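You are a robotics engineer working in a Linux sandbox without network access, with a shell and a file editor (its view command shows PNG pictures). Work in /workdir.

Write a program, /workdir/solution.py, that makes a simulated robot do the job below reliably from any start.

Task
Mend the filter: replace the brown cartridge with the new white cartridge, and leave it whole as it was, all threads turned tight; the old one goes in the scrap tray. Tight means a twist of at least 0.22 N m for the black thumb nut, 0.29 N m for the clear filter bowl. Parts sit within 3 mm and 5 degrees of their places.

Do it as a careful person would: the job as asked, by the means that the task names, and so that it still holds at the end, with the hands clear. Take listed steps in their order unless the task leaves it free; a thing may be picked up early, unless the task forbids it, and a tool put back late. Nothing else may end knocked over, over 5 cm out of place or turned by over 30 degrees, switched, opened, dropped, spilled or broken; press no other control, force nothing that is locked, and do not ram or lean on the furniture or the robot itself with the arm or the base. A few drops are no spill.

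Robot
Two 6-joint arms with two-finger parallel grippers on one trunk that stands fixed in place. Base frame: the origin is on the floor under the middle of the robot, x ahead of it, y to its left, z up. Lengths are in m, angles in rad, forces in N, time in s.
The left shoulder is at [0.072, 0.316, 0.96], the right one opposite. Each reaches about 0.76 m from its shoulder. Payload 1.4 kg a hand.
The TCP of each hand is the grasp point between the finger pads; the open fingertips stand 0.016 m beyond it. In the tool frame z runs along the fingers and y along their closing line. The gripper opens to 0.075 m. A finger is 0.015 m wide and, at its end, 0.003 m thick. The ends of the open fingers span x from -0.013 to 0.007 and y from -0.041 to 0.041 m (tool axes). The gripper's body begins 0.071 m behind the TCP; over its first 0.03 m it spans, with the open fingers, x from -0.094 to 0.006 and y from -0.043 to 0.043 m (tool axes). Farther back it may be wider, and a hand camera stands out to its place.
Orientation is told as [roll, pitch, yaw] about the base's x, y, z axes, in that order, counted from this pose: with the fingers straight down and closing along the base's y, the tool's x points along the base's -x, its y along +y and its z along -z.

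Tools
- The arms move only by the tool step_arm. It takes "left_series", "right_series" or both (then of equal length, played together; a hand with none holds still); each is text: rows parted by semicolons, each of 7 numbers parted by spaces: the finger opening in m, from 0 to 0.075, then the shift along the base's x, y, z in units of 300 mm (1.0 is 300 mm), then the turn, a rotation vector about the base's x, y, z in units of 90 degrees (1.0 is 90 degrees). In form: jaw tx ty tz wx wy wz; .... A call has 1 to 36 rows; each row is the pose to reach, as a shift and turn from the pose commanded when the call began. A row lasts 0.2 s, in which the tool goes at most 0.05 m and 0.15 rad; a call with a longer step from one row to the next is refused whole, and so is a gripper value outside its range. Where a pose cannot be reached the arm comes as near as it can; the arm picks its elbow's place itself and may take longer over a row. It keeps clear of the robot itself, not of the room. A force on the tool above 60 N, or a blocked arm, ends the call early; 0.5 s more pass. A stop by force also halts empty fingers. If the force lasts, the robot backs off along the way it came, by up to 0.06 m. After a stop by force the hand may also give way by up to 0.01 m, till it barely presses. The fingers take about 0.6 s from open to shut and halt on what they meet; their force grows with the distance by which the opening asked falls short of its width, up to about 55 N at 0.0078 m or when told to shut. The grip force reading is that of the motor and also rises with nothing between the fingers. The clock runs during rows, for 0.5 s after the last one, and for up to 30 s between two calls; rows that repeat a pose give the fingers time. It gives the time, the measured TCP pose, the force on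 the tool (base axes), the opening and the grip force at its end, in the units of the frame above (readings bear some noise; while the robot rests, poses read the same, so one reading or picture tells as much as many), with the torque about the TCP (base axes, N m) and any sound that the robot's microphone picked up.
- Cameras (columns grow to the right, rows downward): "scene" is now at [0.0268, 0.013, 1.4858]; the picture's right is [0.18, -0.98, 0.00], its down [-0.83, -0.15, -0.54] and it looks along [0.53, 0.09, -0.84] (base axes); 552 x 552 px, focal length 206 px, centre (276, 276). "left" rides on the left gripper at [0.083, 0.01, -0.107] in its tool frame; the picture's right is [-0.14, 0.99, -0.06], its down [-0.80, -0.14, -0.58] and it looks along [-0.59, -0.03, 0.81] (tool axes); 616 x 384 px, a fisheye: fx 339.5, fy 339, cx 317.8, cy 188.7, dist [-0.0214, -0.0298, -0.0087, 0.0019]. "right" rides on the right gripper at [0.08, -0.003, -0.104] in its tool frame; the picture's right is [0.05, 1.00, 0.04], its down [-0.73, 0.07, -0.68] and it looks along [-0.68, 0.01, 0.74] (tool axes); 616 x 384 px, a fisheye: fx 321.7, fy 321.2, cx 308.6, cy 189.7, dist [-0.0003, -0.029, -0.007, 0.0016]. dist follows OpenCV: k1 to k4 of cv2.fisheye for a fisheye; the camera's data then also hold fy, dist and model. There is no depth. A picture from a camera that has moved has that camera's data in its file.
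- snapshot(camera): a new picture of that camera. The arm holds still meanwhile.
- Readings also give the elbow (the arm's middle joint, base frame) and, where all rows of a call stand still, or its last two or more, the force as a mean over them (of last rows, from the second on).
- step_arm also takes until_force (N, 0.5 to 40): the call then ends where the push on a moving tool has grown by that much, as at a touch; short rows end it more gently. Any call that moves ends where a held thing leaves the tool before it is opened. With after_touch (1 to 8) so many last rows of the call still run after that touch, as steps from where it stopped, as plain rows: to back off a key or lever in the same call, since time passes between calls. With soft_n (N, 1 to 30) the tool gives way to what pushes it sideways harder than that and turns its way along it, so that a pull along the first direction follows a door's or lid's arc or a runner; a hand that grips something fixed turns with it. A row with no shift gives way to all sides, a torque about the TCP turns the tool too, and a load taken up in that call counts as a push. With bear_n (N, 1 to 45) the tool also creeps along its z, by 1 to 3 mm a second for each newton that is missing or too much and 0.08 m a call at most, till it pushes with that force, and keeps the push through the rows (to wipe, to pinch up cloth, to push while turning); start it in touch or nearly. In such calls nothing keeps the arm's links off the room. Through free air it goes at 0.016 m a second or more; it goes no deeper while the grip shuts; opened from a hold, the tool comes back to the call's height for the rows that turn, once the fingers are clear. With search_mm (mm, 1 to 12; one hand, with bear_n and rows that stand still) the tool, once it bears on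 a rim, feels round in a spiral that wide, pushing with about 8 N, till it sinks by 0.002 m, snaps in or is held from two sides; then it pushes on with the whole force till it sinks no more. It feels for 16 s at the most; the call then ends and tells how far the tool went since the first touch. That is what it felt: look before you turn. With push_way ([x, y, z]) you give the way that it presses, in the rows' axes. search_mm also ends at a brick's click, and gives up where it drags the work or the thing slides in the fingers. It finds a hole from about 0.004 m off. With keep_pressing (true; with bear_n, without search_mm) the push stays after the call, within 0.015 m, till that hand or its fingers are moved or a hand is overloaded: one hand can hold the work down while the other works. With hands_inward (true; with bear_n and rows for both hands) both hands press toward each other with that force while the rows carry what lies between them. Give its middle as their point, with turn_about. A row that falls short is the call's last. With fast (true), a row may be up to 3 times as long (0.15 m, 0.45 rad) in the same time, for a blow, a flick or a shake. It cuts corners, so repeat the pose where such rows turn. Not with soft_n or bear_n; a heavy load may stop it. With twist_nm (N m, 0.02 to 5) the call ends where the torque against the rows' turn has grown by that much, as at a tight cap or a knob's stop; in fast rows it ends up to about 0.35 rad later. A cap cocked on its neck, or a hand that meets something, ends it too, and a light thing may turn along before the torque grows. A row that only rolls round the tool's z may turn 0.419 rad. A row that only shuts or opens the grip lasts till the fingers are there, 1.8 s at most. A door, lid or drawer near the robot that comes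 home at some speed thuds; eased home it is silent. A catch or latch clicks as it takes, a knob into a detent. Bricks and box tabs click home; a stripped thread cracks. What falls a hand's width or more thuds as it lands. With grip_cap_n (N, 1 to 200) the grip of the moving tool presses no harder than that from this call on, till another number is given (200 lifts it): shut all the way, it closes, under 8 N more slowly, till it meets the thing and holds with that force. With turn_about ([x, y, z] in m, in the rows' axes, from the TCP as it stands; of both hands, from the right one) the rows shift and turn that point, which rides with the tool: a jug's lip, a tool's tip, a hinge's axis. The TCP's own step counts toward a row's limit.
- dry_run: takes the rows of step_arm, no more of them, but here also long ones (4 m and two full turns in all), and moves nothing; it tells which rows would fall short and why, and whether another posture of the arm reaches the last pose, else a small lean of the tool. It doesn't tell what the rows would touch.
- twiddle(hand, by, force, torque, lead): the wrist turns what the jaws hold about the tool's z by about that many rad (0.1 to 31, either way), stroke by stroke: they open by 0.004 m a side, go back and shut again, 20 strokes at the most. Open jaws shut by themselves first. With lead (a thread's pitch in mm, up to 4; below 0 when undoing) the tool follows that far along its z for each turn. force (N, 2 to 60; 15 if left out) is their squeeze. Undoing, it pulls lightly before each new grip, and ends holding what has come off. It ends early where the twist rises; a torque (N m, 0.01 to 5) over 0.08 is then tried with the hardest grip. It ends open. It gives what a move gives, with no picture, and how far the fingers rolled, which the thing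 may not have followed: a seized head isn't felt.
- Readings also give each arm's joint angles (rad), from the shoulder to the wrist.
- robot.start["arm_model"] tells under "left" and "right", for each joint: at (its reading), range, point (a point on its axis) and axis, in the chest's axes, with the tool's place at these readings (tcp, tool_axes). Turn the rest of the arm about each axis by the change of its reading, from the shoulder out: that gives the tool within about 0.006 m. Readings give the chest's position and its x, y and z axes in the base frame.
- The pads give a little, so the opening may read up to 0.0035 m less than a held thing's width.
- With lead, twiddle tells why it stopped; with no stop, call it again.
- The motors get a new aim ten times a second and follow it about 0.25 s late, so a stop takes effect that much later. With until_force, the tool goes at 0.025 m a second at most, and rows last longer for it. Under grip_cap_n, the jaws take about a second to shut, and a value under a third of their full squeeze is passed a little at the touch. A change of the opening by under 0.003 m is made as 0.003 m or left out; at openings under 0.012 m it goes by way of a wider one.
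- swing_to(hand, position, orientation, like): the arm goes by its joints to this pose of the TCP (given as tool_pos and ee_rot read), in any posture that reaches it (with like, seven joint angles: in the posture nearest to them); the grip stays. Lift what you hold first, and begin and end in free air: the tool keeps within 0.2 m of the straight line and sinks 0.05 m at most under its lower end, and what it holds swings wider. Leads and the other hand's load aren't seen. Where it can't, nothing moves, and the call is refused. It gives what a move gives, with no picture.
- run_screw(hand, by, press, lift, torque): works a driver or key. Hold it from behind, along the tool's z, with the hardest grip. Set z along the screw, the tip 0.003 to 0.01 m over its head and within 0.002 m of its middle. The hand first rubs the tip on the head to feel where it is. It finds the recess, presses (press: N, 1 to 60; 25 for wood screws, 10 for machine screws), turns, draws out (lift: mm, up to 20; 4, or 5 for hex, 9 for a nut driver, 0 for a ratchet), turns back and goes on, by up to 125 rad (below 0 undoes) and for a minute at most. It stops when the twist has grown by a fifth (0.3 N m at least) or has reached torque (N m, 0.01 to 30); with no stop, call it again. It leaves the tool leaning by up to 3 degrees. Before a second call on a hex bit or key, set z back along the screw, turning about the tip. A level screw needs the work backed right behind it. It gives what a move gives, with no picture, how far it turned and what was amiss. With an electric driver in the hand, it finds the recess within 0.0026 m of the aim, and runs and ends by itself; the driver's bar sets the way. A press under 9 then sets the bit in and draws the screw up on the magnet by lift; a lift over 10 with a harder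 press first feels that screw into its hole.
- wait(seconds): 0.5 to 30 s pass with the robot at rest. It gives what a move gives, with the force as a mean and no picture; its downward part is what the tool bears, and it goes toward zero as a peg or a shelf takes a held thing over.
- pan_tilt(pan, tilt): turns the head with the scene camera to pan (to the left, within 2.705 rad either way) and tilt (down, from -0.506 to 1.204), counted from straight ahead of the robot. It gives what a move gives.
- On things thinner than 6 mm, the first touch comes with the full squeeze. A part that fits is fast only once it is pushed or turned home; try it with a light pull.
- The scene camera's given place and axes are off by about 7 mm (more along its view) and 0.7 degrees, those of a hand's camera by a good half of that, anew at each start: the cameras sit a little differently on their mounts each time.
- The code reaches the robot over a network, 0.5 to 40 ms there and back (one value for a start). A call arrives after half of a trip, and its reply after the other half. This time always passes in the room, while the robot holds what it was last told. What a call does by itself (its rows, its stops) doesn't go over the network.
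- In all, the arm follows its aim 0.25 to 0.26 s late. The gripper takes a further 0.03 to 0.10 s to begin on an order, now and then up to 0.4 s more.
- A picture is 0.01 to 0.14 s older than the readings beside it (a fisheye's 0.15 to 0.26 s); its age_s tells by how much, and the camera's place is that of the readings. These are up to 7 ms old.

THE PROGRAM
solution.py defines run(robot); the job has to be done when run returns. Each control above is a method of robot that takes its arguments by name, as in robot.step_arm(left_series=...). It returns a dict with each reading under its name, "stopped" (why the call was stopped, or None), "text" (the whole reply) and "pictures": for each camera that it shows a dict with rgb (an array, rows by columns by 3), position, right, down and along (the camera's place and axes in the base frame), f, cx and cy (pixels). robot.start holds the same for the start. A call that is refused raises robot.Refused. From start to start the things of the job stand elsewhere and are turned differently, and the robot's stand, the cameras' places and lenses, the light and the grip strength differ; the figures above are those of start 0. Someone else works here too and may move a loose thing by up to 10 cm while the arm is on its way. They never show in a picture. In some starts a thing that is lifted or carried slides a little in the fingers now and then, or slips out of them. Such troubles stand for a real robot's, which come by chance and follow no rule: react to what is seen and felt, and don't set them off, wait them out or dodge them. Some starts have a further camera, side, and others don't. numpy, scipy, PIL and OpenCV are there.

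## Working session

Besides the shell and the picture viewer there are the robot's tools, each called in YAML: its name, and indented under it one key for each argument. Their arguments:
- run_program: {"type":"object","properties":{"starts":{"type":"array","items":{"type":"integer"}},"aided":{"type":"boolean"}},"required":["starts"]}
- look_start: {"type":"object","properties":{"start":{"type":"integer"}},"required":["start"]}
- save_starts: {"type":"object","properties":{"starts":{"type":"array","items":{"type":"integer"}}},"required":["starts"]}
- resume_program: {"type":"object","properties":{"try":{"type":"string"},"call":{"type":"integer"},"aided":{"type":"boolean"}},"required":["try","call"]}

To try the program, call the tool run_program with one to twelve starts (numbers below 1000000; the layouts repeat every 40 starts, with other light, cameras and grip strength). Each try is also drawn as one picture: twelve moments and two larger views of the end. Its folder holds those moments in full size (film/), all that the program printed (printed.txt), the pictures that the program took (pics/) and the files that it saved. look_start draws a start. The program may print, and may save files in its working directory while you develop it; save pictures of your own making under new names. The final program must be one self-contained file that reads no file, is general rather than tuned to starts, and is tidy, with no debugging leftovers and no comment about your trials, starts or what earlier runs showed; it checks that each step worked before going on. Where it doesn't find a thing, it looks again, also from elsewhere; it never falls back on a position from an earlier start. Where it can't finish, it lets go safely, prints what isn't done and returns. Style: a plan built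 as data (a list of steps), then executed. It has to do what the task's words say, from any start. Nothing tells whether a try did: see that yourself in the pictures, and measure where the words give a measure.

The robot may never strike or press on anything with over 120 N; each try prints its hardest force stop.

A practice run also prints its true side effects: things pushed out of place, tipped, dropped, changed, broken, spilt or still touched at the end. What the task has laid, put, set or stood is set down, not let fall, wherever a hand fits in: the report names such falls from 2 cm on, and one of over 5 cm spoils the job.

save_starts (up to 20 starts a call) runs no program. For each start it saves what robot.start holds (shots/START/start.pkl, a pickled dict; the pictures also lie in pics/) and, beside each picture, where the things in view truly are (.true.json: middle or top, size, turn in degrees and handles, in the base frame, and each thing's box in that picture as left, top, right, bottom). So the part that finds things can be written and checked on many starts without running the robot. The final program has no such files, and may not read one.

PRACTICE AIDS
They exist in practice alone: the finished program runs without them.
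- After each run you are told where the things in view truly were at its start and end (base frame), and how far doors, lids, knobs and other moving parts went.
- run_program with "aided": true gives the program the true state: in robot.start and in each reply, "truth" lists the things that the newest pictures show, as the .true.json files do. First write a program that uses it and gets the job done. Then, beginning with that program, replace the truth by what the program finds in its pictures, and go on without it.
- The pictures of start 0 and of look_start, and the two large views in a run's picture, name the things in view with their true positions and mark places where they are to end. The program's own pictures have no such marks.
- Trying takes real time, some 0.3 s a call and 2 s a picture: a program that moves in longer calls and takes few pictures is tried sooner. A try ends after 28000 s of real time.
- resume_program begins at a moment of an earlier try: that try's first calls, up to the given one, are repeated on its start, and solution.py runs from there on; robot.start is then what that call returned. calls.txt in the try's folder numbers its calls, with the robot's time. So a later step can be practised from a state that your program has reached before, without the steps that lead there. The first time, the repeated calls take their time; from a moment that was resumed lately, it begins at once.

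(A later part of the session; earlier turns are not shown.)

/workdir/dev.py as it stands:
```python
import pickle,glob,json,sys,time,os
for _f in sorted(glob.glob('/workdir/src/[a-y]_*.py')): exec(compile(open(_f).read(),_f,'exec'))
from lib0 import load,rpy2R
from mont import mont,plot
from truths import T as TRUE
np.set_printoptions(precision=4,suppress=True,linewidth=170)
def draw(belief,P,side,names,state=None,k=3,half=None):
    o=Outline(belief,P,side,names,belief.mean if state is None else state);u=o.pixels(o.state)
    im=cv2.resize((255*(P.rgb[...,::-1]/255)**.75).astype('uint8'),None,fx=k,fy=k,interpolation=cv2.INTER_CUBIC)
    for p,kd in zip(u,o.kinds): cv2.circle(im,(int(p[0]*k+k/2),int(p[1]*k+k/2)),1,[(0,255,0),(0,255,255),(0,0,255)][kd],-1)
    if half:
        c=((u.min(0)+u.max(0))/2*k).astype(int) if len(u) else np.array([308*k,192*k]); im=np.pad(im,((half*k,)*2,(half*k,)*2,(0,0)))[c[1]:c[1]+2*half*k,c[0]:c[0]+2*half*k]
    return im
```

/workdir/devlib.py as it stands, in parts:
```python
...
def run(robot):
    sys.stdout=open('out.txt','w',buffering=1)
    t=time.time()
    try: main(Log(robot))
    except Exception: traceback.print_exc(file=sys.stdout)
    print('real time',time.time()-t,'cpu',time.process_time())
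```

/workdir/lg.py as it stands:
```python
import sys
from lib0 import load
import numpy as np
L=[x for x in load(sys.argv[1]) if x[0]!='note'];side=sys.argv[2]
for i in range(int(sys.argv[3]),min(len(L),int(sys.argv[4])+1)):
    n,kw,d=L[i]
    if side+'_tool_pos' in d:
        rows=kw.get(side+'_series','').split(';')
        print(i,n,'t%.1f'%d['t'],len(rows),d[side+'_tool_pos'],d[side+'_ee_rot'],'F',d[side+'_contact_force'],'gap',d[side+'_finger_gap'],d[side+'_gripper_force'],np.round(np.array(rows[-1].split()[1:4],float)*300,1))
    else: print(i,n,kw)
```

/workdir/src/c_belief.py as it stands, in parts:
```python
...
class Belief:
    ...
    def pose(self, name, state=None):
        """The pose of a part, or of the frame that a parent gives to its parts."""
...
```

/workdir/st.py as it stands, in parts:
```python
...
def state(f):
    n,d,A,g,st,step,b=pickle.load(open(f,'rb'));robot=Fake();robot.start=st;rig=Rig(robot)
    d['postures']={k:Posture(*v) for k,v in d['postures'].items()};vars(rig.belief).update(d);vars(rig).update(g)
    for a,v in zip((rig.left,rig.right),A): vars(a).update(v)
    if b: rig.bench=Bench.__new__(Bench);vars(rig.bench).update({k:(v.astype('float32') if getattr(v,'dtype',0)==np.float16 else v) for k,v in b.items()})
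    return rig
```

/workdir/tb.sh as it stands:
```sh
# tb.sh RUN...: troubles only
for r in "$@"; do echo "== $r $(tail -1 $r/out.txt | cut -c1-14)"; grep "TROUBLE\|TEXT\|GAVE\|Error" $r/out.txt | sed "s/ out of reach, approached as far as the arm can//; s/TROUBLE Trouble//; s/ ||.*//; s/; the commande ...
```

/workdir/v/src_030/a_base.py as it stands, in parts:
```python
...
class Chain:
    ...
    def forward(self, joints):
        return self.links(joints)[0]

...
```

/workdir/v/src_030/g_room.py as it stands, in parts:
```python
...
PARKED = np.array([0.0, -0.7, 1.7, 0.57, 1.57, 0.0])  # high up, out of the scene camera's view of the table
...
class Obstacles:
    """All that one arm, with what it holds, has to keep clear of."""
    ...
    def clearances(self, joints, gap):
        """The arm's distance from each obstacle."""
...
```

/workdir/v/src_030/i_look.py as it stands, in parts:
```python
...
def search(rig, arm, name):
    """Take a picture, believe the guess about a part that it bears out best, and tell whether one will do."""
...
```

run_program:
  starts: [0,2,7,21,37]
  aided: true

```text
start 0: the program ran to its end; ended at 1004 s after 456 calls; force stops 0; side effects: none; picture: runs/030_start0/film.png
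truly, at the start (base frame, m): brass filter head middle [0.416, 0.303, 0.798], turned -51.0 degrees; white cartridge middle [0.545, -0.204, 0.779], turned 4.0 degrees; black thumb nut middle [0.416, 0.303, 0.853], turned 0.0 degrees; clear filter bowl middle [0.416, 0.303, 0.824], turned -51.0 degrees; brown cartridge middle [0.416, 0.303, 0.815], turned -51.0 degrees; scrap tray top [0.473, 0.138, 0.744], turned 73.0 degrees; scrap tray middle [0.473, 0.138, 0.752], turned 73.0 degrees; hall door middle [-0.225, 0.616, 1.005], turned to 0.0 degrees (shut 0.0, open 100.0)
truly, at the end (base frame, m): brass filter head middle [0.416, 0.301, 0.798], turned -52.0 degrees; white cartridge middle [0.416, 0.301, 0.815], turned 22.0 degrees; black thumb nut middle [0.416, 0.301, 0.852], turned 37.0 degrees; clear filter bowl middle [0.416, 0.301, 0.824], turned -56.0 degrees; brown cartridge middle [0.471, 0.136, 0.773], turned -37.0 degrees; scrap tray top [0.473, 0.138, 0.744], turned 73.0 degrees
truly, parts that move: hall door turns from 0 (shut) to 100 (open) degrees: 0 at the start, 0 to 0 on the way, 0 at the end

start 2: the program ran to its end; ended at 766 s after 365 calls; force stops 0; side effects: none; picture: runs/030_start2/film.png
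truly, at the start (base frame, m): brass filter head middle [0.439, 0.271, 0.793], turned -68.0 degrees; white cartridge middle [0.406, -0.378, 0.775], turned 13.0 degrees; black thumb nut middle [0.439, 0.271, 0.846], turned 111.0 degrees; clear filter bowl middle [0.439, 0.271, 0.82], turned -140.0 degrees; brown cartridge middle [0.439, 0.271, 0.809], turned -68.0 degrees; scrap tray top [0.43, 0.042, 0.741], turned -95.0 degrees; scrap tray middle [0.43, 0.042, 0.75], turned -95.0 degrees; filter leaflet middle [0.687, 0.194, 0.867], turned -90.0 degrees
truly, at the end (base frame, m): brass filter head middle [0.44, 0.27, 0.793], turned -68.0 degrees; white cartridge middle [0.44, 0.271, 0.809], turned 1.0 degrees; black thumb nut middle [0.44, 0.27, 0.844], turned -74.0 degrees; clear filter bowl middle [0.44, 0.27, 0.817], turned -37.0 degrees; brown cartridge middle [0.432, 0.041, 0.769], turned -7.0 degrees; scrap tray top [0.43, 0.042, 0.741], turned -95.0 degrees

start 7: the program ran to its end; ended at 441 s after 210 calls; force stops 0; side effects: none; picture: runs/030_start7/film.png
truly, at the start (base frame, m): brass filter head middle [0.401, -0.007, 0.798], turned -117.0 degrees; white cartridge middle [0.125, -0.516, 0.779], turned -82.0 degrees; black thumb nut middle [0.401, -0.007, 0.853], turned -17.0 degrees; clear filter bowl middle [0.401, -0.007, 0.825], turned 67.0 degrees; brown cartridge middle [0.401, -0.007, 0.815], turned -117.0 degrees; scrap tray top [0.311, -0.16, 0.745], turned -98.0 degrees; scrap tray middle [0.311, -0.16, 0.754], turned -98.0 degrees; filter parts tray middle [0.236, -0.496, 0.748], turned -122.0 degrees; filter leaflet middle [0.627, -0.265, 0.877], turned -120.0 degrees
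truly, at the end (base frame, m): brass filter head middle [0.419, 0.101, 0.798], turned -69.0 degrees; white cartridge middle [0.125, -0.516, 0.779], turned -82.0 degrees; black thumb nut middle [0.513, 0.143, 0.748], turned 3.0 degrees; clear filter bowl middle [0.445, 0.215, 0.791], turned -143.0 degrees; brown cartridge middle [0.419, 0.1, 0.815], turned -69.0 degrees; scrap tray top [0.311, -0.16, 0.745], turned -98.0 degrees; grey spacer middle [0.411, -0.663, 1.45], turned -123.0 degrees

start 21: the program ran to its end; ended at 905 s after 434 calls; force stops 0; side effects: none; picture: runs/030_start21/film.png
truly, at the start (base frame, m): brass filter head middle [0.433, 0.367, 0.794], turned -25.0 degrees; white cartridge middle [0.521, -0.101, 0.775], turned -9.0 degrees; black thumb nut middle [0.433, 0.367, 0.847], turned 175.0 degrees; clear filter bowl middle [0.433, 0.367, 0.82], turned 33.0 degrees; brown cartridge middle [0.433, 0.367, 0.81], turned -25.0 degrees; scrap tray top [0.483, 0.228, 0.742], turned -65.0 degrees; scrap tray middle [0.483, 0.228, 0.751], turned -65.0 degrees; filter parts tray middle [0.579, -0.017, 0.745], turned -86.0 degrees
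truly, at the end (base frame, m): brass filter head middle [0.435, 0.366, 0.794], turned -24.0 degrees; white cartridge middle [0.435, 0.366, 0.81], turned 44.0 degrees; black thumb nut middle [0.435, 0.366, 0.846], turned 153.0 degrees; clear filter bowl middle [0.435, 0.366, 0.819], turned -16.0 degrees; brown cartridge middle [0.484, 0.232, 0.77], turned -45.0 degrees; scrap tray top [0.483, 0.228, 0.742], turned -65.0 degrees

start 37: the program ran to its end; ended at 623 s after 341 calls; force stops 0; side effects: filter nut was turned back after it was tightened; picture: runs/030_start37/film.png
truly, at the start (base frame, m): brass filter head middle [0.483, 0.077, 0.787], turned -144.0 degrees; black thumb nut middle [0.483, 0.077, 0.839], turned 75.0 degrees; clear filter bowl middle [0.483, 0.077, 0.812], turned -144.0 degrees; brown cartridge middle [0.483, 0.077, 0.803], turned -144.0 degrees; scrap tray top [0.325, -0.161, 0.736], turned -91.0 degrees; scrap tray middle [0.325, -0.161, 0.745], turned -91.0 degrees; filter parts tray middle [0.247, -0.451, 0.739], turned -133.0 degrees; filter leaflet middle [0.623, -0.238, 0.865], turned -123.0 degrees
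truly, at the end (base frame, m): brass filter head middle [0.522, 0.164, 0.787], turned -39.0 degrees; white cartridge middle [0.106, -0.473, 0.769], turned -30.0 degrees; black thumb nut middle [0.522, 0.164, 0.84], turned 39.0 degrees; clear filter bowl middle [0.546, 0.264, 0.78], turned -49.0 degrees; brown cartridge middle [0.522, 0.165, 0.803], turned -49.0 degrees; scrap tray top [0.325, -0.161, 0.736], turned -91.0 degrees; grey spacer middle [0.418, -0.646, 1.441], turned -126.0 degrees
```

```bash
cd /workdir && ./tb.sh runs/030* | cut -c1-260
```

```text
== runs/030_start0 real time 1651
#71 t128   TEXT stopped in row 11 (left hand): the held thing left the tool
#71 t128 ('stopped in row 11 (left hand): the held thing left the tool
== runs/030_start2 real time 1209
== runs/030_start21 real time 1514
#81 t172   TEXT None ["left hand: row 1 (row 1: the arm can't take that pose from this posture; short by 0.0 m and 0.052 rad)"]
#363 t757   TEXT stopped in row 13 (left hand): the held thing left the tool
#363 t757 ('stopped in row 13 (left hand): the held thing left the tool
== runs/030_start37 real time 1241
#124 t240   TEXT stopped in row 11 (left hand): the held thing left the tool
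#124 t240 ('stopped in row 11 (left hand): the held thing left the tool
#137 t262   TEXT stopped in row 12 (left hand): the held thing left the tool
#137 t262 ('stopped in row 12 (left hand): the held thing left the tool
#202 t386 ("something is in the left hand's way") reach<set_down<shift_part<take_off
#298 t550 GAVE UP
== runs/030_start7 real time 658.
#75 t148   TEXT None ["left hand: row 1 (row 1: the arm can't take that pose from this posture; short by 0.0 m and 0.052 rad)"]
#159 t369 ('the left arm finds no free way') route<park<clear_hands
#194 t414 GAVE UP
```

```bash
cd /workdir && cat tb.sh lk.sh; ./lk.sh 030_start0 62 80 . 200; echo; ./lk.sh 030_start21 356 366 . 200; echo;  ./lk.sh 030_start37 116 140 . 180
```

```text
# tb.sh RUN...: troubles only
for r in "$@"; do echo "== $r $(tail -1 $r/out.txt | cut -c1-14)"; grep "TROUBLE\|TEXT\|GAVE\|Error" $r/out.txt | sed "s/ out of reach, approached as far as the arm can//; s/TROUBLE Trouble//; s/ ||.*//; s/; the commanded pose.*//" | cut -c1-150 | awk '{k=$0; sub(/^#[0-9]+ t[0-9]+/,"",k); if(k!=p)print; p=k}' | head -12; done
# lk.sh RUN a b [pattern] [width]
awk -v a=$2 -v b=$3 '/^#/{n=substr($1,2)+0; if(n>=a&&n<=b)print}' runs/$1/out.txt | grep -- "${4:-look}" | sed 's/  */ /g; s/ | .*//; s/\[ /[/g; s/ look//' | cut -c1-${5:-150}
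#62 t107 l head 0.56/536 [-7.5 -7.8 0.3] old[0.0 0.0] nut[104.0] bowl[33.6] || head [0.393, 0.305, 0.798] y-4 t0
#64 t109 l head 0.56/518 [-0.4 -0.2 -0.0] old[0.0 0.1] nut[104.0] bowl[33.6] || head [0.393, 0.305, 0.798] y-4 t0
#66 t111 l head 0.53/536 0.54/536 [-0.4 -0.6 0.2] old[0.0 0.1] nut[104.0] bowl[33.6] || head [0.393, 0.305, 0.798] y-4 t0
#68 t120 stroke bowl 0.38>1.80 jaw 0.0 gap 55.2 rise 2.2 lag6 20 Tz -0.14 gf 54.4 off [1.0 2.6] R [-0.0 0.5 0.2 -8.5 -7.8 16.0] [24.9]
#69 t120 l head 0.55/585 [-1.1 -1.7 -0.5] old[0.0 0.1] nut[104.0] bowl[34.8] || head [0.394, 0.307, 0.798] y-1 t0
#70 t125 stroke bowl 0.38>1.80 jaw 55.1 gap 56.6 rise 1.9 lag6 26 Tz -0.11 gf 5.9 off [1.1 -1.2] R [0.2 -0.4 -0.3 2.3 2.5 -5.7] [24.9]
#71 t128 TEXT stopped in row 11 (left hand): the held thing left the tool; the commanded pose is now the measured one ['stopped in row 11 (left hand): the held thing left the tool; the commanded pose 
#71 t128 TROUBLE Trouble('stopped in row 11 (left hand): the held thing left the tool; the commanded pose is now the measured one') send<play<stroke<<lambda><unscrew<take_off || head [0.395, 0.305, 0.
#75 t134 take_stock -> None
#77 t136 l head 0.52/518 0.54/526 [-0.5 -1.5 0.3] old[0.0 0.1] nut[104.0] bowl[35.5] || head [0.395, 0.305, 0.799] y-2 t1
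#79 t139 l head 0.51/509 0.53/508 [0.7 -0.2 -0.1] old[0.0 0.1] nut[104.0] bowl[35.5] || head [0.395, 0.305, 0.799] y-2 t1

#357 t744 l bowl 0.55/161 [0.7 0.4 0.0] hand [2.8 0.4 -77.7 2.0 -10.5] head [-1.0 -1.3 42.9 -8.4 2.4] || bowl [0.365, 0.168, 0.829] y35 t0
#357 t744 l head 0.56/467 [0.7 -1.3 0.0] new[0.2 -0.1] nut[102.7] || head [0.365, 0.168, 0.794] y-61 t0
#358 t744 r bowl 0.47/152 0.47/149 [0.6 -0.2 -0.0] hand [2.7 0.5 -77.6 3.3 -8.2] head [-0.1 -0.2 43.0 -5.6 1.2] || bowl [0.365, 0.168, 0.829] y35 t0
#358 t744 r head 0.61/419 [0.3 -0.3 -0.9] new[0.2 -0.1] nut[102.7] || head [0.365, 0.168, 0.794] y-61 t0
#361 t749 comes_off bowl -> False
#362 t753 stroke bowl 1.37>-0.21 jaw 53.7 gap 54.6 rise 3.6 lag6 -22 Tz 0.09 gf 6.9 off [-4.0 0.6] R [-0.1 0.0 0.0 -0.5 -2.4 3.6] [24.2]
#363 t757 TEXT stopped in row 13 (left hand): the held thing left the tool; the commanded pose is now the measured one ['stopped in row 13 (left hand): the held thing left the tool; the commanded pose
#363 t757 TROUBLE Trouble('stopped in row 13 (left hand): the held thing left the tool; the commanded pose is now the measured one') send<play<stroke<<lambda><run_down<screw_on || head [0.364, 0.168, 

#118 t224 comes_off bowl -> False
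#119 t228 stroke bowl -0.13>1.20 jaw 52.3 gap 53.6 rise 4.7 lag6 27 Tz -0.08 gf 11.0 off [1.0 2.2] R [-0.0 0.0 0.1 0.3 0.6 -0.3] [23.9]
#122 t232 comes_off bowl -> False
#123 t236 stroke bowl -0.13>1.20 jaw 52.3 gap 53.6 rise 3.3 lag6 26 Tz -0.13 gf 8.0 off [1.2 2.0] R [-0.0 -0.0 -0.1 -0.1 0.1 0.0] [23.9]
#124 t240 TEXT stopped in row 11 (left hand): the held thing left the tool; the commanded pose is now the measured one ['stopped in row 11 (left hand): the held thing left the tool
#124 t240 TROUBLE Trouble('stopped in row 11 (left hand): the held thing left the tool; the commanded pose is now the measured one') send<play<stroke<<lambda><unscrew<take_off || h
#128 t245 take_stock -> None
#130 t246 l head 0.54/502 0.54/502 [-3.0 2.1 -0.1] old[0.1 -0.1] nut[103.3] bowl[43.4] || head [0.425, 0.043, 0.787] y-59 t0
#132 t249 l head 0.58/596 [-0.0 -0.5 0.1] old[0.1 -0.1] nut[103.3] bowl[43.8] || head [0.425, 0.043, 0.787] y-59 t0
#134 t254 stroke bowl 1.20>-0.14 jaw 52.3 gap 53.6 rise -0.3 lag6 26 Tz 0.13 gf 9.0 off [-2.2 0.9] R [-0.1 0.0 0.1 0.3 0.3 0.2] [23.9]
#135 t258 stroke bowl -0.14>1.20 jaw 52.3 gap 53.6 rise -3.2 lag6 73 Tz -0.11 gf 12.6 off [-0.7 -1.4] R [-0.0 -0.0 -0.0 -0.3 -0.4 0.3] [23.9]
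#136 t258 l head 0.52/583 0.52/584 [-0.1 0.2 -0.4] old[0.1 -0.1] nut[103.3] bowl[44.4] || head [0.424, 0.044, 0.787] y-59 t0
#137 t262 TEXT stopped in row 12 (left hand): the held thing left the tool; the commanded pose is now the measured one ['stopped in row 12 (left hand): the held thing left the tool
#137 t262 TROUBLE Trouble('stopped in row 12 (left hand): the held thing left the tool; the commanded pose is now the measured one') send<play<stroke<<lambda><unscrew<take_off || h
```

```bash
cd /workdir && ./lk.sh 030_start37 186 215 . 260; echo; ./lk.sh 030_start7 148 162 . 260
```

```text
#186 t353 stroke nut -0.14>1.20 jaw 22.7 gap 25.1 rise 3.5 lag6 166 Tz -0.11 gf 16.0 off [0.7 0.9] R [-0.0 0.0 -0.0 -0.0 0.0 0.0] [23.9]
#187 t358 stroke nut -0.14>1.20 jaw 22.7 gap 25.5 rise 4.0 lag6 164 Tz -0.10 gf 17.5 off [0.9 1.1] R [-0.0 -0.0 -0.0 -0.0 -0.2 0.5] [23.9]
#190 t362 comes_off nut -> True
#190 t362 choose_parking nut -> [0.5 0.124 0.7314]
#197 t371 l nut 0.66/49 [1.0 -0.0 5.4] hand [2.0 -0.0 -23.7 -0.1 -0.5] head [-2.1 1.5 102.1 13.5 14.8] || nut [0.423, 0.046, 0.84] y87 t1
#197 t371 choose_yaw nut -> 0.2198
#199 t376 l nut 0.32/46 0.51/47 0.30/45 0.18/55 0.10/52 [1.9 -0.1 -3.9] hand [0.2 -0.2 -19.8 0.1 -10.8] head [37.1 30.1 95.0 -161.0 83.4] || nut [0.457, 0.071, 0.844] y52 t15
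#202 t386 TROUBLE Trouble("something is in the left hand's way") reach<set_down<shift_part<take_off || head [0.447, 0.064, 0.794] y-64 t15
#210 t396 l nut 0.62/44 [1.9 0.1 -2.6] hand [-2.0 -0.1 -17.2 0.6 31.7] head [32.0 30.4 104.2 -173.4 159.3] || nut [0.456, 0.073, 0.844] y51 t15
#210 t396 take_stock -> None
#210 t396 choose_parking nut -> [0.5 0.124 0.7314]

#148 t356 l nut 0.83/49 [0.1 0.0 -0.1] hand [2.8 -0.0 -18.9 0.3 -1.1] head [94.3 48.2 17.8 2.0 -1.2] || nut [0.514, 0.141, 0.767] y4 t1
#150 t360 lower nut -> -0.001
#154 t364 l nut 0.83/68 [0.4 0.3 0.3] || nut [0.513, 0.143, 0.748] y3 t0
#154 t364 STEP 6 let go of the head real 606 cpu 30 size 1.000 table 0.7418
#158 t368 r head 0.68/432 [3.0 -0.5 3.4] old[0.1 -0.0] || head [0.419, 0.101, 0.798] y-69 t0
#159 t369 let_go_of_head -> None
#159 t369 TROUBLE Trouble('the left arm finds no free way') route<park<clear_hands || head [0.419, 0.101, 0.798] y-69 t0
```

```bash
cd /workdir && ./lk.sh 030_start37 138 190 "stroke\|comes\|TROUBLE" 130; python lg.py runs/030_start37 left 186 199 | cut -c1-220
```

```text
#147 t278 stroke bowl 1.20>-0.13 jaw 52.3 gap 52.8 rise -0.4 lag6 113 Tz 0.13 gf 2.6 off [1.3 -0.4] R [-0.1 -0.0 -0.0 -0.0 0.1 0.0
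#148 t282 stroke bowl -0.13>1.20 jaw 52.3 gap 52.8 rise -0.9 lag6 172 Tz -0.08 gf 5.6 off [-0.6 -1.8] R [0.1 0.1 0.1 0.2 -0.5 0.2]
#150 t287 stroke bowl -0.13>1.20 jaw 52.3 gap 53.2 rise 6.0 lag6 165 Tz -0.05 gf 8.5 off [1.2 1.8] R [0.1 -0.1 0.0 -0.4 -0.4 -0.1]
#153 t291 comes_off bowl -> True
#183 t344 stroke nut -0.14>1.20 jaw 0.0 gap 24.7 rise 3.4 lag6 156 Tz -0.09 gf 59.2 off [0.2 0.2] R [-0.2 0.0 -0.1 0.5 -0.7 1.5] [
#185 t349 stroke nut -0.14>1.20 jaw 22.7 gap 25.1 rise 3.5 lag6 165 Tz -0.06 gf 17.9 off [0.7 0.4] R [-0.0 -0.1 -0.0 -0.5 1.2 -1.1
#186 t353 stroke nut -0.14>1.20 jaw 22.7 gap 25.1 rise 3.5 lag6 166 Tz -0.11 gf 16.0 off [0.7 0.9] R [-0.0 0.0 -0.0 -0.0 0.0 0.0] 
#187 t358 stroke nut -0.14>1.20 jaw 22.7 gap 25.5 rise 4.0 lag6 164 Tz -0.10 gf 17.5 off [0.9 1.1] R [-0.0 -0.0 -0.0 -0.0 -0.2 0.5
#190 t362 comes_off nut -> True
186 step_arm t353.1 18 [0.4227, 0.0417, 0.8563] [-0.021, 0.017, 1.051] F [8.6, -6.2, -2.1] gap 0.0251 16.0 [-0.   0.   0.2]
187 step_arm t357.7 18 [0.4229, 0.042, 0.8568] [-0.023, 0.016, 1.053] F [8.9, -5.4, -2.0] gap 0.0255 17.5 [-0.   0.   0.2]
188 step_arm t358.8 1 [0.4229, 0.042, 0.8568] [-0.023, 0.016, 1.056] F [10.0, -6.1, -2.2] gap 0.0251 34.3 [0. 0. 0.]
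189 step_arm t360.6 6 [0.4198, 0.0466, 0.8623] [-0.014, 0.002, 0.951] F [-10.0, 4.1, -10.9] gap 0.0251 34.0 [ 1.5  3.4 11.8]
190 step_arm t362.3 6 [0.419, 0.0469, 0.8652] [-0.005, 0.004, 0.971] F [-7.2, 2.5, -12.0] gap 0.0251 34.3 [-0.2 -2.7  8.7]
191 step_arm t363.7 4 [0.4211, 0.0442, 0.8588] [0.021, 0.012, 0.921] F [-11.0, 5.3, -7.5] gap 0.0251 34.0 [ -6.6  -0.2 -26.3]
192 step_arm t365.2 5 [0.42, 0.0432, 0.8583] [0.012, 0.014, 0.915] F [11.6, -6.4, -6.7] gap 0.0251 34.7 [-5.3  1.9 14.8]
193 step_arm t366.7 5 [0.4193, 0.0439, 0.8584] [0.014, 0.015, 0.917] F [11.9, -7.0, -7.2] gap 0.0251 33.3 [-2.7  2.8  1.5]
194 step_arm t368.3 5 [0.4198, 0.0444, 0.8586] [0.014, 0.014, 0.918] F [3.3, -2.1, -10.6] gap 0.0251 34.5 [ 6.6 -0.9  7.1]
195 step_arm t369.8 5 [0.4195, 0.0439, 0.8587] [0.014, 0.016, 0.916] F [6.0, -4.3, -9.7] gap 0.0251 33.9 [-2.7 -3.6  1.9]
196 step_arm t371.3 5 [0.4192, 0.0434, 0.8588] [0.014, 0.016, 0.916] F [5.3, -3.4, -10.7] gap 0.0251 33.6 [-0.6 -0.4  1.1]
197 snapshot {'camera': 'left'}
198 step_arm t376.4 21 [0.4632, 0.077, 0.8488] [-0.175, 0.111, 0.066] F [0.7, -6.4, 23.6] gap 0.0247 31.1 [  73.5   82.2 -130.6]
199 snapshot {'camera': 'left'}
```

```bash
cd /workdir && python lg.py runs/030_start37 right 187 193 | cut -c1-160; cat > t8.py <<'EOF'
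import sys,re,glob,subprocess
# rise of both hands in the pull tests
for d in sys.argv[1:]:
    for l in open(d+'/out.txt'):
        if 'comes_off' in l and 'TROUBLE' not in l:
            n=int(l.split()[0][1:]);o=[]
            for side in('left','right'):
                t=subprocess.run(['python','lg.py',d,side,str(n-3),str(n)],capture_output=True,text=True).stdout
                z=[float(re.search(r'\[[^\]]*, ([\d.]+)\]',x)[1]) for x in t.split('\n') if 'step_arm' in x]
                F=[float(re.search(r'F \[[^\]]*, ([-\d.]+)\]',x)[1]) for x in t.split('\n') if 'step_arm' in x]
                o.append(([round((a-z[0])*1e3,1) for a in z[1:]],F))
            print(d[5:],l.strip(),*o)
EOF
python t8.py runs/030*
```

```text
187 step_arm t357.7 1 [0.454, -0.0141, 0.7582] [0.529, 0.356, -0.874] F [-0.2, -0.4, -1.1] gap 0.0239 59.3 []
188 step_arm t358.8 1 [0.454, -0.0141, 0.7582] [0.529, 0.356, -0.874] F [-0.2, -0.1, -0.6] gap 0.0239 59.0 []
189 step_arm t360.6 1 [0.4542, -0.009, 0.7621] [0.555, 0.37, -0.855] F [-2.6, 1.2, 0.3] gap 0.0239 59.1 []
190 step_arm t362.3 1 [0.4534, -0.0076, 0.7636] [0.562, 0.38, -0.846] F [0.3, 0.8, 0.1] gap 0.0239 59.3 []
191 step_arm t363.7 1 [0.4531, -0.012, 0.7592] [0.531, 0.367, -0.874] F [0.3, 0.4, -0.8] gap 0.0239 59.0 []
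192 step_arm t365.2 1 [0.4526, -0.013, 0.7583] [0.527, 0.361, -0.874] F [0.0, 0.0, 0.1] gap 0.0239 59.0 []
193 step_arm t366.7 1 [0.4523, -0.0129, 0.7582] [0.526, 0.361, -0.874] F [-0.6, 0.6, 0.0] gap 0.0239 58.2 []
030_start0 #103 t221   comes_off bowl -> True ([0.4, 7.2, 14.9], [-0.6, -1.2, -4.1, -4.2]) ([0.0, -0.1, -0.1], [0.0, 0.7, 0.5, 0.3])
030_start0 #169 t383   comes_off nut -> True ([-0.1, 8.5, 16.8], [-0.8, 0.8, -3.5, -3.4]) ([0.0, 0.0, 0.0], [0.5, -0.8, -0.8, -0.7])
030_start2 #82 t169   comes_off bowl -> True ([0.0, 3.4, 11.5], [-0.6, -2.0, -4.1, -5.0]) ([0.0, 0.0, 0.0], [0.7, 1.6, 1.5, 1.5])
030_start2 #121 t279   comes_off nut -> True ([-0.1, 6.5, 14.5], [0.0, 0.8, -4.3, -4.5]) ([0.0, 0.0, 0.0], [0.8, 1.4, 1.8, 1.4])
030_start21 #91 t204   comes_off bowl -> True ([0.4, 5.5, 13.7], [-2.0, -1.7, -5.7, -5.2]) ([0.0, 0.0, 0.0], [0.1, 0.0, -0.2, -0.1])
030_start21 #173 t391   comes_off nut -> True ([-0.5, 8.7, 16.8], [-0.5, -0.1, -4.3, -4.3]) ([0.0, 0.0, 0.0], [0.4, 0.8, 1.0, 0.7])
030_start21 #361 t749   comes_off bowl -> False ([1.4, 1.0], [2.5, -9.0, -3.4]) ([0.0, 0.0], [-1.3, 0.7, -0.9])
030_start37 #74 t136   comes_off bowl -> False ([0.0, 0.3, -0.5], [-0.8, -0.5, -9.2, -2.2]) ([0.1, 0.3, 0.3], [1.3, 1.4, -0.7, -0.9])
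030_start37 #79 t144   comes_off bowl -> False ([0.1, 0.2, -0.7], [-0.5, -1.7, -9.1, -3.0]) ([0.0, 0.1, 0.0], [0.0, -0.4, -0.6, -0.3])
030_start37 #83 t152   comes_off bowl -> False ([0.0, -0.1, -0.7], [-1.0, -0.9, -8.4, -3.1]) ([0.0, 0.0, 0.0], [-0.5, -0.7, -0.5, -0.4])
030_start37 #87 t159   comes_off bowl -> False ([-0.1, 0.1, -0.6], [-0.8, -0.9, -7.8, -0.5]) ([0.0, 0.0, 0.0], [0.2, 0.0, 0.5, -0.4])
030_start37 #91 t167   comes_off bowl -> False ([-0.1, 0.0, -0.6], [-1.2, -0.8, -7.7, -2.9]) ([0.0, 0.0, 0.0], [0.1, -0.4, -0.8, -0.5])
030_start37 #96 t176   comes_off bowl -> False ([0.0, 0.5, -0.4], [-1.7, -0.8, -7.8, -2.2]) ([0.0, 0.2, 0.2], [0.0, 0.3, -1.2, -0.7])
030_start37 #100 t183   comes_off bowl -> False ([-0.1, 0.1, -0.8], [-1.0, -1.0, -7.9, -1.1]) ([0.0, 0.0, 0.0], [-0.6, -0.7, 0.4, 0.6])
030_start37 #108 t204   comes_off bowl -> False ([-0.1, 0.2, -0.6], [-0.6, -2.5, -8.0, -1.2]) ([0.0, 0.0, 0.0], [-0.5, -0.5, 0.7, 0.7])
030_start37 #112 t211   comes_off bowl -> False ([0.0, 0.1, -0.6], [-1.1, -0.7, -8.9, -2.3]) ([0.0, 0.1, 0.1], [-1.0, 1.3, -0.4, -0.4])
030_start37 #118 t224   comes_off bowl -> False ([0.0, 0.7, -0.7], [-0.4, 0.1, -8.7, -0.7]) ([0.0, 0.3, 0.0], [1.3, 1.7, -1.0, -0.6])
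030_start37 #122 t232   comes_off bowl -> False ([0.0, 0.1, -0.7], [-0.1, 0.0, -7.8, -1.3]) ([0.0, 0.0, 0.0], [-0.6, -0.2, 0.4, -1.2])
030_start37 #153 t291   comes_off bowl -> True ([0.0, 16.1, 16.1], [-0.2, 0.8, -4.1, -0.3]) ([0.0, 0.0, 0.0], [0.5, 0.5, 0.3, 0.6])
030_start37 #190 t362   comes_off nut -> True ([0.0, 5.5, 8.4], [-2.0, -2.2, -10.9, -12.0]) ([0.0, 3.9, 5.4], [-1.1, -0.6, 0.3, 0.1])
030_start7 #80 t157   comes_off bowl -> False ([0.0, 0.3, -0.2], [-0.5, -1.3, -6.8, -0.7]) ([0.0, 0.0, 0.0], [0.9, 0.3, -0.5, 0.1])
030_start7 #90 t188   comes_off bowl -> True ([0.0, 5.1, 12.3], [0.0, -1.1, -4.6, -3.7]) ([0.0, 0.0, 0.0], [0.7, -0.3, -0.1, 1.1])
030_start7 #145 t352   comes_off nut -> True ([0.1, 5.7, 16.7], [0.3, 0.8, -1.9, -3.0]) ([0.0, 0.0, 0.0], [0.9, 1.2, 0.4, 1.1])
```

```bash
cd /workdir && cat st.py; cat > t9.py <<'EOF'
from st import *
import sys
rig,step=state(sys.argv[1])[:2] if isinstance(state(sys.argv[1]),tuple) else (state(sys.argv[1]),0)
arm=getattr(rig,sys.argv[2]);O=S.Obstacles(rig,arm)
np.set_printoptions(precision=3,suppress=True,linewidth=170)
print(arm.joints,arm.pose[:3,3])
for j in np.linspace(arm.joints,S.PARKED,14): print(arm.chain.forward(j)[:3,3],O.clearances(j,arm.spread)[:8])
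EOF
python t9.py runs/030_start7/x159.pkl left
```

```text
from dev import *
import dev
class Fake:
    class Refused(Exception): pass
def state(f):
    n,d,A,g,st,step,b=pickle.load(open(f,'rb'));robot=Fake();robot.start=st;rig=Rig(robot)
    d['postures']={k:Posture(*v) for k,v in d['postures'].items()};vars(rig.belief).update(d);vars(rig).update(g)
    for a,v in zip((rig.left,rig.right),A): vars(a).update(v)
    if b: rig.bench=Bench.__new__(Bench);vars(rig.bench).update({k:(v.astype('float32') if getattr(v,'dtype',0)==np.float16 else v) for k,v in b.items()})
    return rigTraceback (most recent call last):
  File "/workdir/t9.py", line 4, in <module>
    arm=getattr(rig,sys.argv[2]);O=S.Obstacles(rig,arm)
                                   ^
NameError: name 'S' is not defined
```

View /workdir/runs/030_start7/film.png

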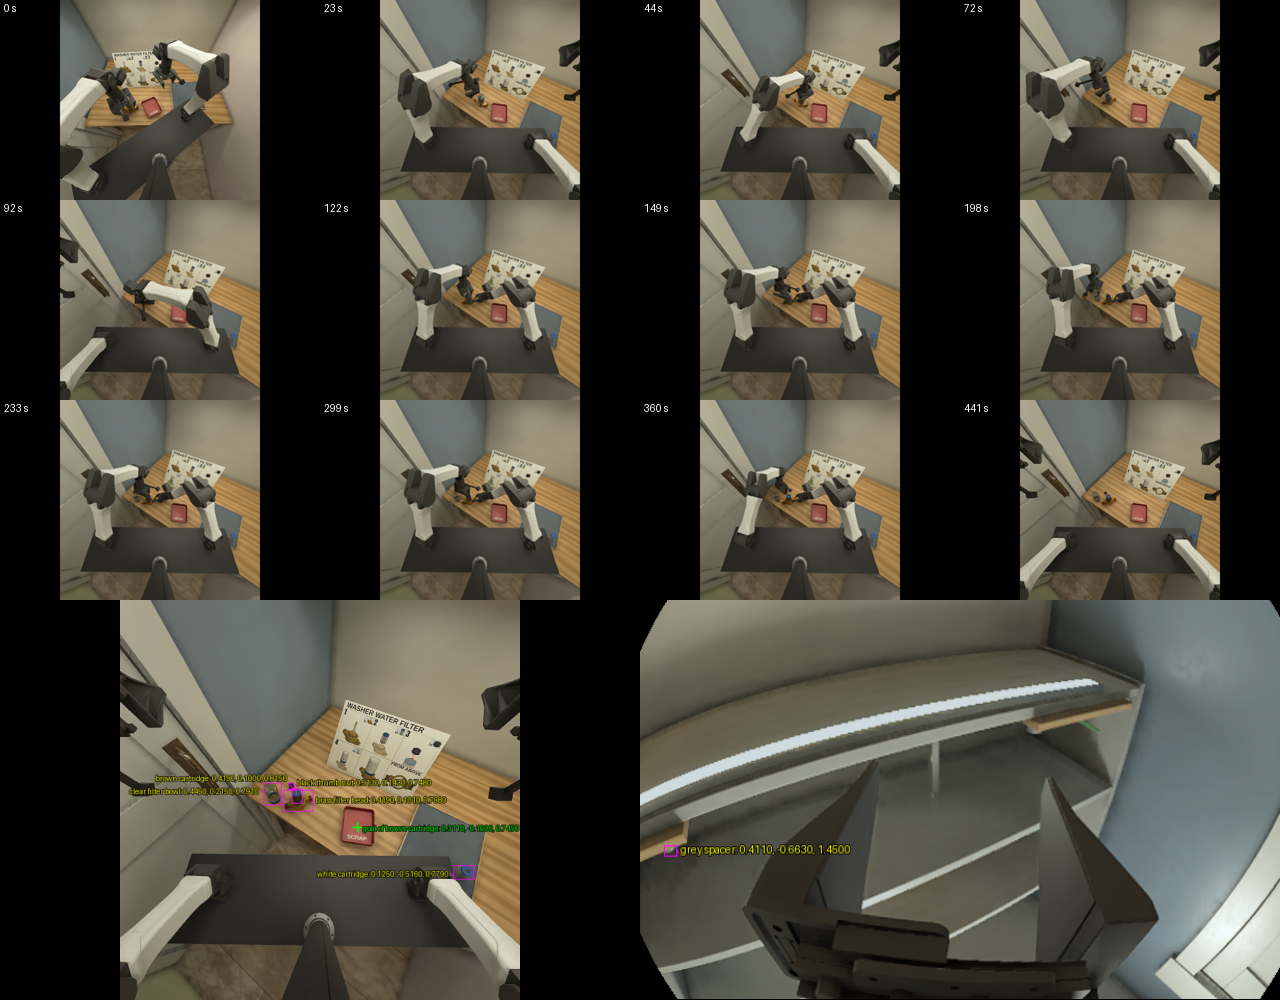

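```bash
cd /workdir && cat > t9.py <<'EOF'
from st import *
import sys
rig=state(sys.argv[1])
arm=getattr(rig,sys.argv[2]);O=Obstacles(rig,arm)
np.set_printoptions(precision=3,suppress=True,linewidth=170)
print(arm.joints,arm.pose[:3,3])
for j in np.linspace(arm.joints,PARKED,14): print(arm.chain.forward(j)[:3,3],O.clearances(j,arm.spread))
EOF
python t9.py runs/030_start7/x159.pkl left; sed -n 1,140p src/f_bench.py
```

```text
[0.254 1.084 0.869 1.216 1.574 1.114] [0.522 0.146 0.807]
[0.512 0.143 0.808] [0.048 0.167 0.437 0.205 0.034 0.153 0.064 0.056 0.074 0.058 0.653 0.03  0.031 0.198]
[0.524 0.151 0.856] [0.094 0.182 0.447 0.217 0.024 0.178 0.096 0.092 0.112 0.081 0.673 0.074 0.047 0.201]
[0.531 0.161 0.903] [0.141 0.216 0.457 0.233 0.014 0.204 0.107 0.117 0.153 0.108 0.693 0.121 0.074 0.204]
[0.534 0.173 0.95 ] [0.187 0.252 0.469 0.253 0.006 0.229 0.125 0.148 0.195 0.143 0.714 0.17  0.109 0.206]
[0.531 0.186 0.996] [0.233 0.282 0.484 0.278 0.001 0.229 0.147 0.183 0.236 0.18  0.734 0.218 0.147 0.207]
[0.523 0.199 1.041] [ 0.279  0.301  0.499  0.305 -0.001  0.21   0.171  0.221  0.278  0.219  0.753  0.265  0.187  0.208]
[0.511 0.213 1.083] [0.322 0.316 0.514 0.335 0.001 0.189 0.196 0.259 0.318 0.259 0.772 0.311 0.226 0.209]
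[0.494 0.227 1.124] [0.364 0.357 0.528 0.367 0.006 0.202 0.222 0.294 0.357 0.295 0.791 0.356 0.266 0.208]
[0.474 0.241 1.161] [0.402 0.377 0.542 0.401 0.015 0.22  0.247 0.322 0.383 0.323 0.808 0.399 0.304 0.208]
[0.45  0.255 1.196] [0.417 0.392 0.554 0.436 0.009 0.236 0.271 0.349 0.406 0.35  0.824 0.441 0.34  0.208]
[0.422 0.268 1.228] [ 0.43   0.405  0.566  0.471 -0.006  0.248  0.295  0.375  0.427  0.375  0.84   0.477  0.362  0.206]
[0.392 0.28  1.256] [0.44  0.415 0.577 0.506 0.014 0.259 0.318 0.399 0.447 0.398 0.854 0.501 0.384 0.206]
[0.359 0.29  1.28 ] [0.439 0.423 0.579 0.541 0.029 0.257 0.34  0.422 0.467 0.421 0.868 0.524 0.404 0.206]
[0.324 0.3   1.301] [0.415 0.429 0.578 0.576 0.041 0.233 0.362 0.444 0.485 0.443 0.88  0.546 0.424 0.204]
# --------------------------------------------------------------------------
# The table as seen from above
# --------------------------------------------------------------------------

CELL = 0.004
GRID = np.dstack(np.meshgrid(np.arange(-0.1, 0.9, CELL), np.arange(-0.86, 0.86, CELL)))
TRAY_RIM, TRAY_FLOOR, MAT_TOP, LEAFLET_HEIGHT = 0.025, 0.004, 0.009, 0.29


def cells(points):
    return (np.asarray(points)[..., :2] - GRID[0, 0]) / CELL


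def look_up(field, points):
    return sample(field, cells(np.atleast_2d(points))[None])[0]


def disc(radius):
    return cv2.getStructuringElement(cv2.MORPH_ELLIPSE, (2 * round(radius / CELL) + 1,) * 2)


def blurred(field, radius):
    return cv2.filter2D(field.astype(np.float32), -1, disc(radius) / disc(radius).sum())


def distance_to(mask):
    """Each cell's distance from the mask, below zero within it."""
    outside, inside = (cv2.distanceTransform(np.uint8(each), cv2.DIST_L2, 5) for each in (~mask, mask))
    return (outside - inside) * CELL


def patches(mask, radius):
    """The parts of a mask that are wider than a disc, the largest first."""
    count, labels = cv2.connectedComponents(cv2.morphologyEx(np.uint8(mask), cv2.MORPH_OPEN, disc(radius)))
    return sorted((labels == label for label in range(1, count)), key=np.sum, reverse=True)


def hull(masks):
    filled = np.zeros(GRID.shape[:2], np.uint8)
    if masks:
        cv2.fillConvexPoly(filled, cv2.convexHull(cv2.findNonZero(np.uint8(np.any(masks, 0)))), 1)
    return filled > 0


def peaks(field, least, count):
    """The places of a field's highest tops."""
    tops = (field == cv2.dilate(field, disc(0.025))) & (field > least)
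    return list(GRID[tops][np.argsort(-field[tops])[:count]])


class TopView:
    """A picture's colours, laid out on a level; red and blue are told against green."""

    def __init__(self, picture, height):
        points = np.dstack([GRID, np.full(GRID.shape[:2], height)])
        pixels = picture.pixels(apply(inverse(picture.pose), points))
        tone = np.log(cv2.GaussianBlur(sample(picture.rgb, pixels), (0, 0), 0.8) + 8)
        self.red, self.blue, self.light = tone[..., 0] - tone[..., 1], tone[..., 2] - tone[..., 1], tone.mean(2)
        eye = picture.pose[:3, 3]
        at_plate = eye + (points - eye) * max(0.0, eye[2] - PLATE[2]) / (eye[2] - height)
        self.plate = (at_plate[..., 0] < PLATE[0] + 0.01) & (np.abs(at_plate[..., 1]) < PLATE[1] + 0.01)
        self.shown = picture.shows(pixels, 1) & (sample(picture.covered, pixels) == 0)

    def scrap_tray(self):
        """The cells of the red tray."""
        redness = np.where(self.shown, self.red + 0.6 * self.blue, 0)
        smooth = blurred(redness, 0.05)
        away = norm(GRID - peaks(smooth, -np.inf, 1)[0])
        around = np.percentile(redness[(away > 0.13) & (away < 0.17)], 80)
        found = hull(patches((redness > (smooth.max() + around) / 2) & (away < 0.15), 0.004)[:1])
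        if smooth.max() < around + 0.12 or not 0.008 < found.sum() * CELL ** 2 < 0.04:
            raise Trouble("the scrap tray is not to be seen")
        return found


def filter_places(picture, height, likely):
    """Where a dark column with a blue top and a blue collar stands on something brass."""
    foot, collar, waist, cap = (TopView(picture, height + up) for up in (0.01, 0.04, 0.055, 0.095))
    darkness = blurred(waist.light, 0.1) - (blurred(waist.light, 0.012) + blurred(cap.light, 0.02)) / 2
    blue = np.minimum(blurred(cap.blue, 0.016), cv2.dilate(blurred(collar.blue, 0.008), disc(0.028)))
    contrast = np.minimum(blue - blurred(foot.blue, 0.1), blue - cv2.erode(foot.blue, disc(0.05)) - 0.3)
    return peaks(np.float32(np.maximum(darkness, 0) * contrast * likely * cap.shown), 0.04, 3)


def cap_places(picture, height, likely):
    """Where something as blue and as wide as a cartridge's cap is at a height."""
    view = TopView(picture, height)
    blueness = blurred(view.blue - view.red, 0.012)
    standing_out = cv2.morphologyEx(blueness, cv2.MORPH_TOPHAT, disc(0.04))
    return peaks(np.where((standing_out > 0.1) & likely & view.shown, blueness + standing_out, -9), -8, 3)


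def nut_places(picture, height, likely):
    """Where something small and black is."""
    view = TopView(picture, height)
    darkness = cv2.morphologyEx(blurred(view.light + view.red, 0.008), cv2.MORPH_BLACKHAT, disc(0.024))
    return peaks(darkness * (likely & view.shown), 0.25, 3)


class Bench:
    """Where the table is bare, and how far each place is from the trays, the leaflet and the walls."""

    def __init__(self, picture, height):
        view = TopView(picture, height)
        from_tray, open_view = distance_to(view.scrap_tray()), view.shown & ~view.plate
        tint = np.dstack([view.red, view.blue])
        tint -= np.median(tint[view.plate & view.shown & (np.abs(GRID[..., 1]) < 0.25)], 0)
        warmth = tint[..., 0] - tint[..., 1]
        beside_tray = (np.abs(from_tray - 0.04) < 0.025) & (warmth > 0.3) & open_view
        if beside_tray.sum() < 100:
            raise Trouble("the table is not to be seen")
        wood_tint, wood_light = np.median(tint[beside_tray], 0), np.median(view.light[beside_tray])
        likeness = (tint @ [1, 1j]) / (wood_tint @ [1, 1j])
        woody = (likeness.real > 0.62) & (np.abs(np.angle(likeness)) < 0.4) & (view.light > wood_light - 0.9)
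        woody &= open_view
        along, depth = self.table_axes(view.light, woody, open_view, from_tray)
        wood = np.any([piece for piece in patches(woody & (depth > 0) & (from_tray > 0), 0.008)
                       if piece.sum() * CELL ** 2 > 0.008], 0)
        self.top = hull([wood])
        jutting = np.clip(0.02 - depth, 0.02, 0.07)  # the door's frame and handle, in front of the table
        self.from_walls = np.float32(np.minimum(along - along[wood].min(), along[wood].max() - along) - jutting)

        self.filter_places = filter_places(
            picture, height, open_view & (distance_to(self.top) < -0.02) & (blurred(wood, 0.1) > 0.25))
        if not self.filter_places:
            raise Trouble("the filter is not to be seen")
        eye, place = picture.pose[:3, 3], self.filter_places[0]
        tip = eye[:2] + (place - eye[:2]) * (eye[2] - height) / (eye[2] - height - 0.13)
        behind_filter = hull([norm(GRID - place) < 0.085, norm(GRID - tip) < 0.055])

        other = open_view & (depth > 0) & (self.from_walls > 0) & ~woody & ~behind_filter & (from_tray > 0.01)
        self.mat = hull(patches(other & (warmth < 0) & self.top, 0.012)[:1])
        self.from_mat = distance_to(self.mat) - 0.014
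        self.from_leaflet = distance_to(hull(patches(other & (self.from_mat > 0) & self.top, 0.012)[:1]))
        self.from_edges = -distance_to((wood | (behind_filter & self.top)) & ~view.plate)
        self.from_tray = distance_to(TopView(picture, height + TRAY_RIM / 2).scrap_tray())

    @staticmethod
    def table_axes(light, woody, open_view, from_tray):
        """Each cell's place along the wood's grain, and how far it lies behind the front edge."""
```

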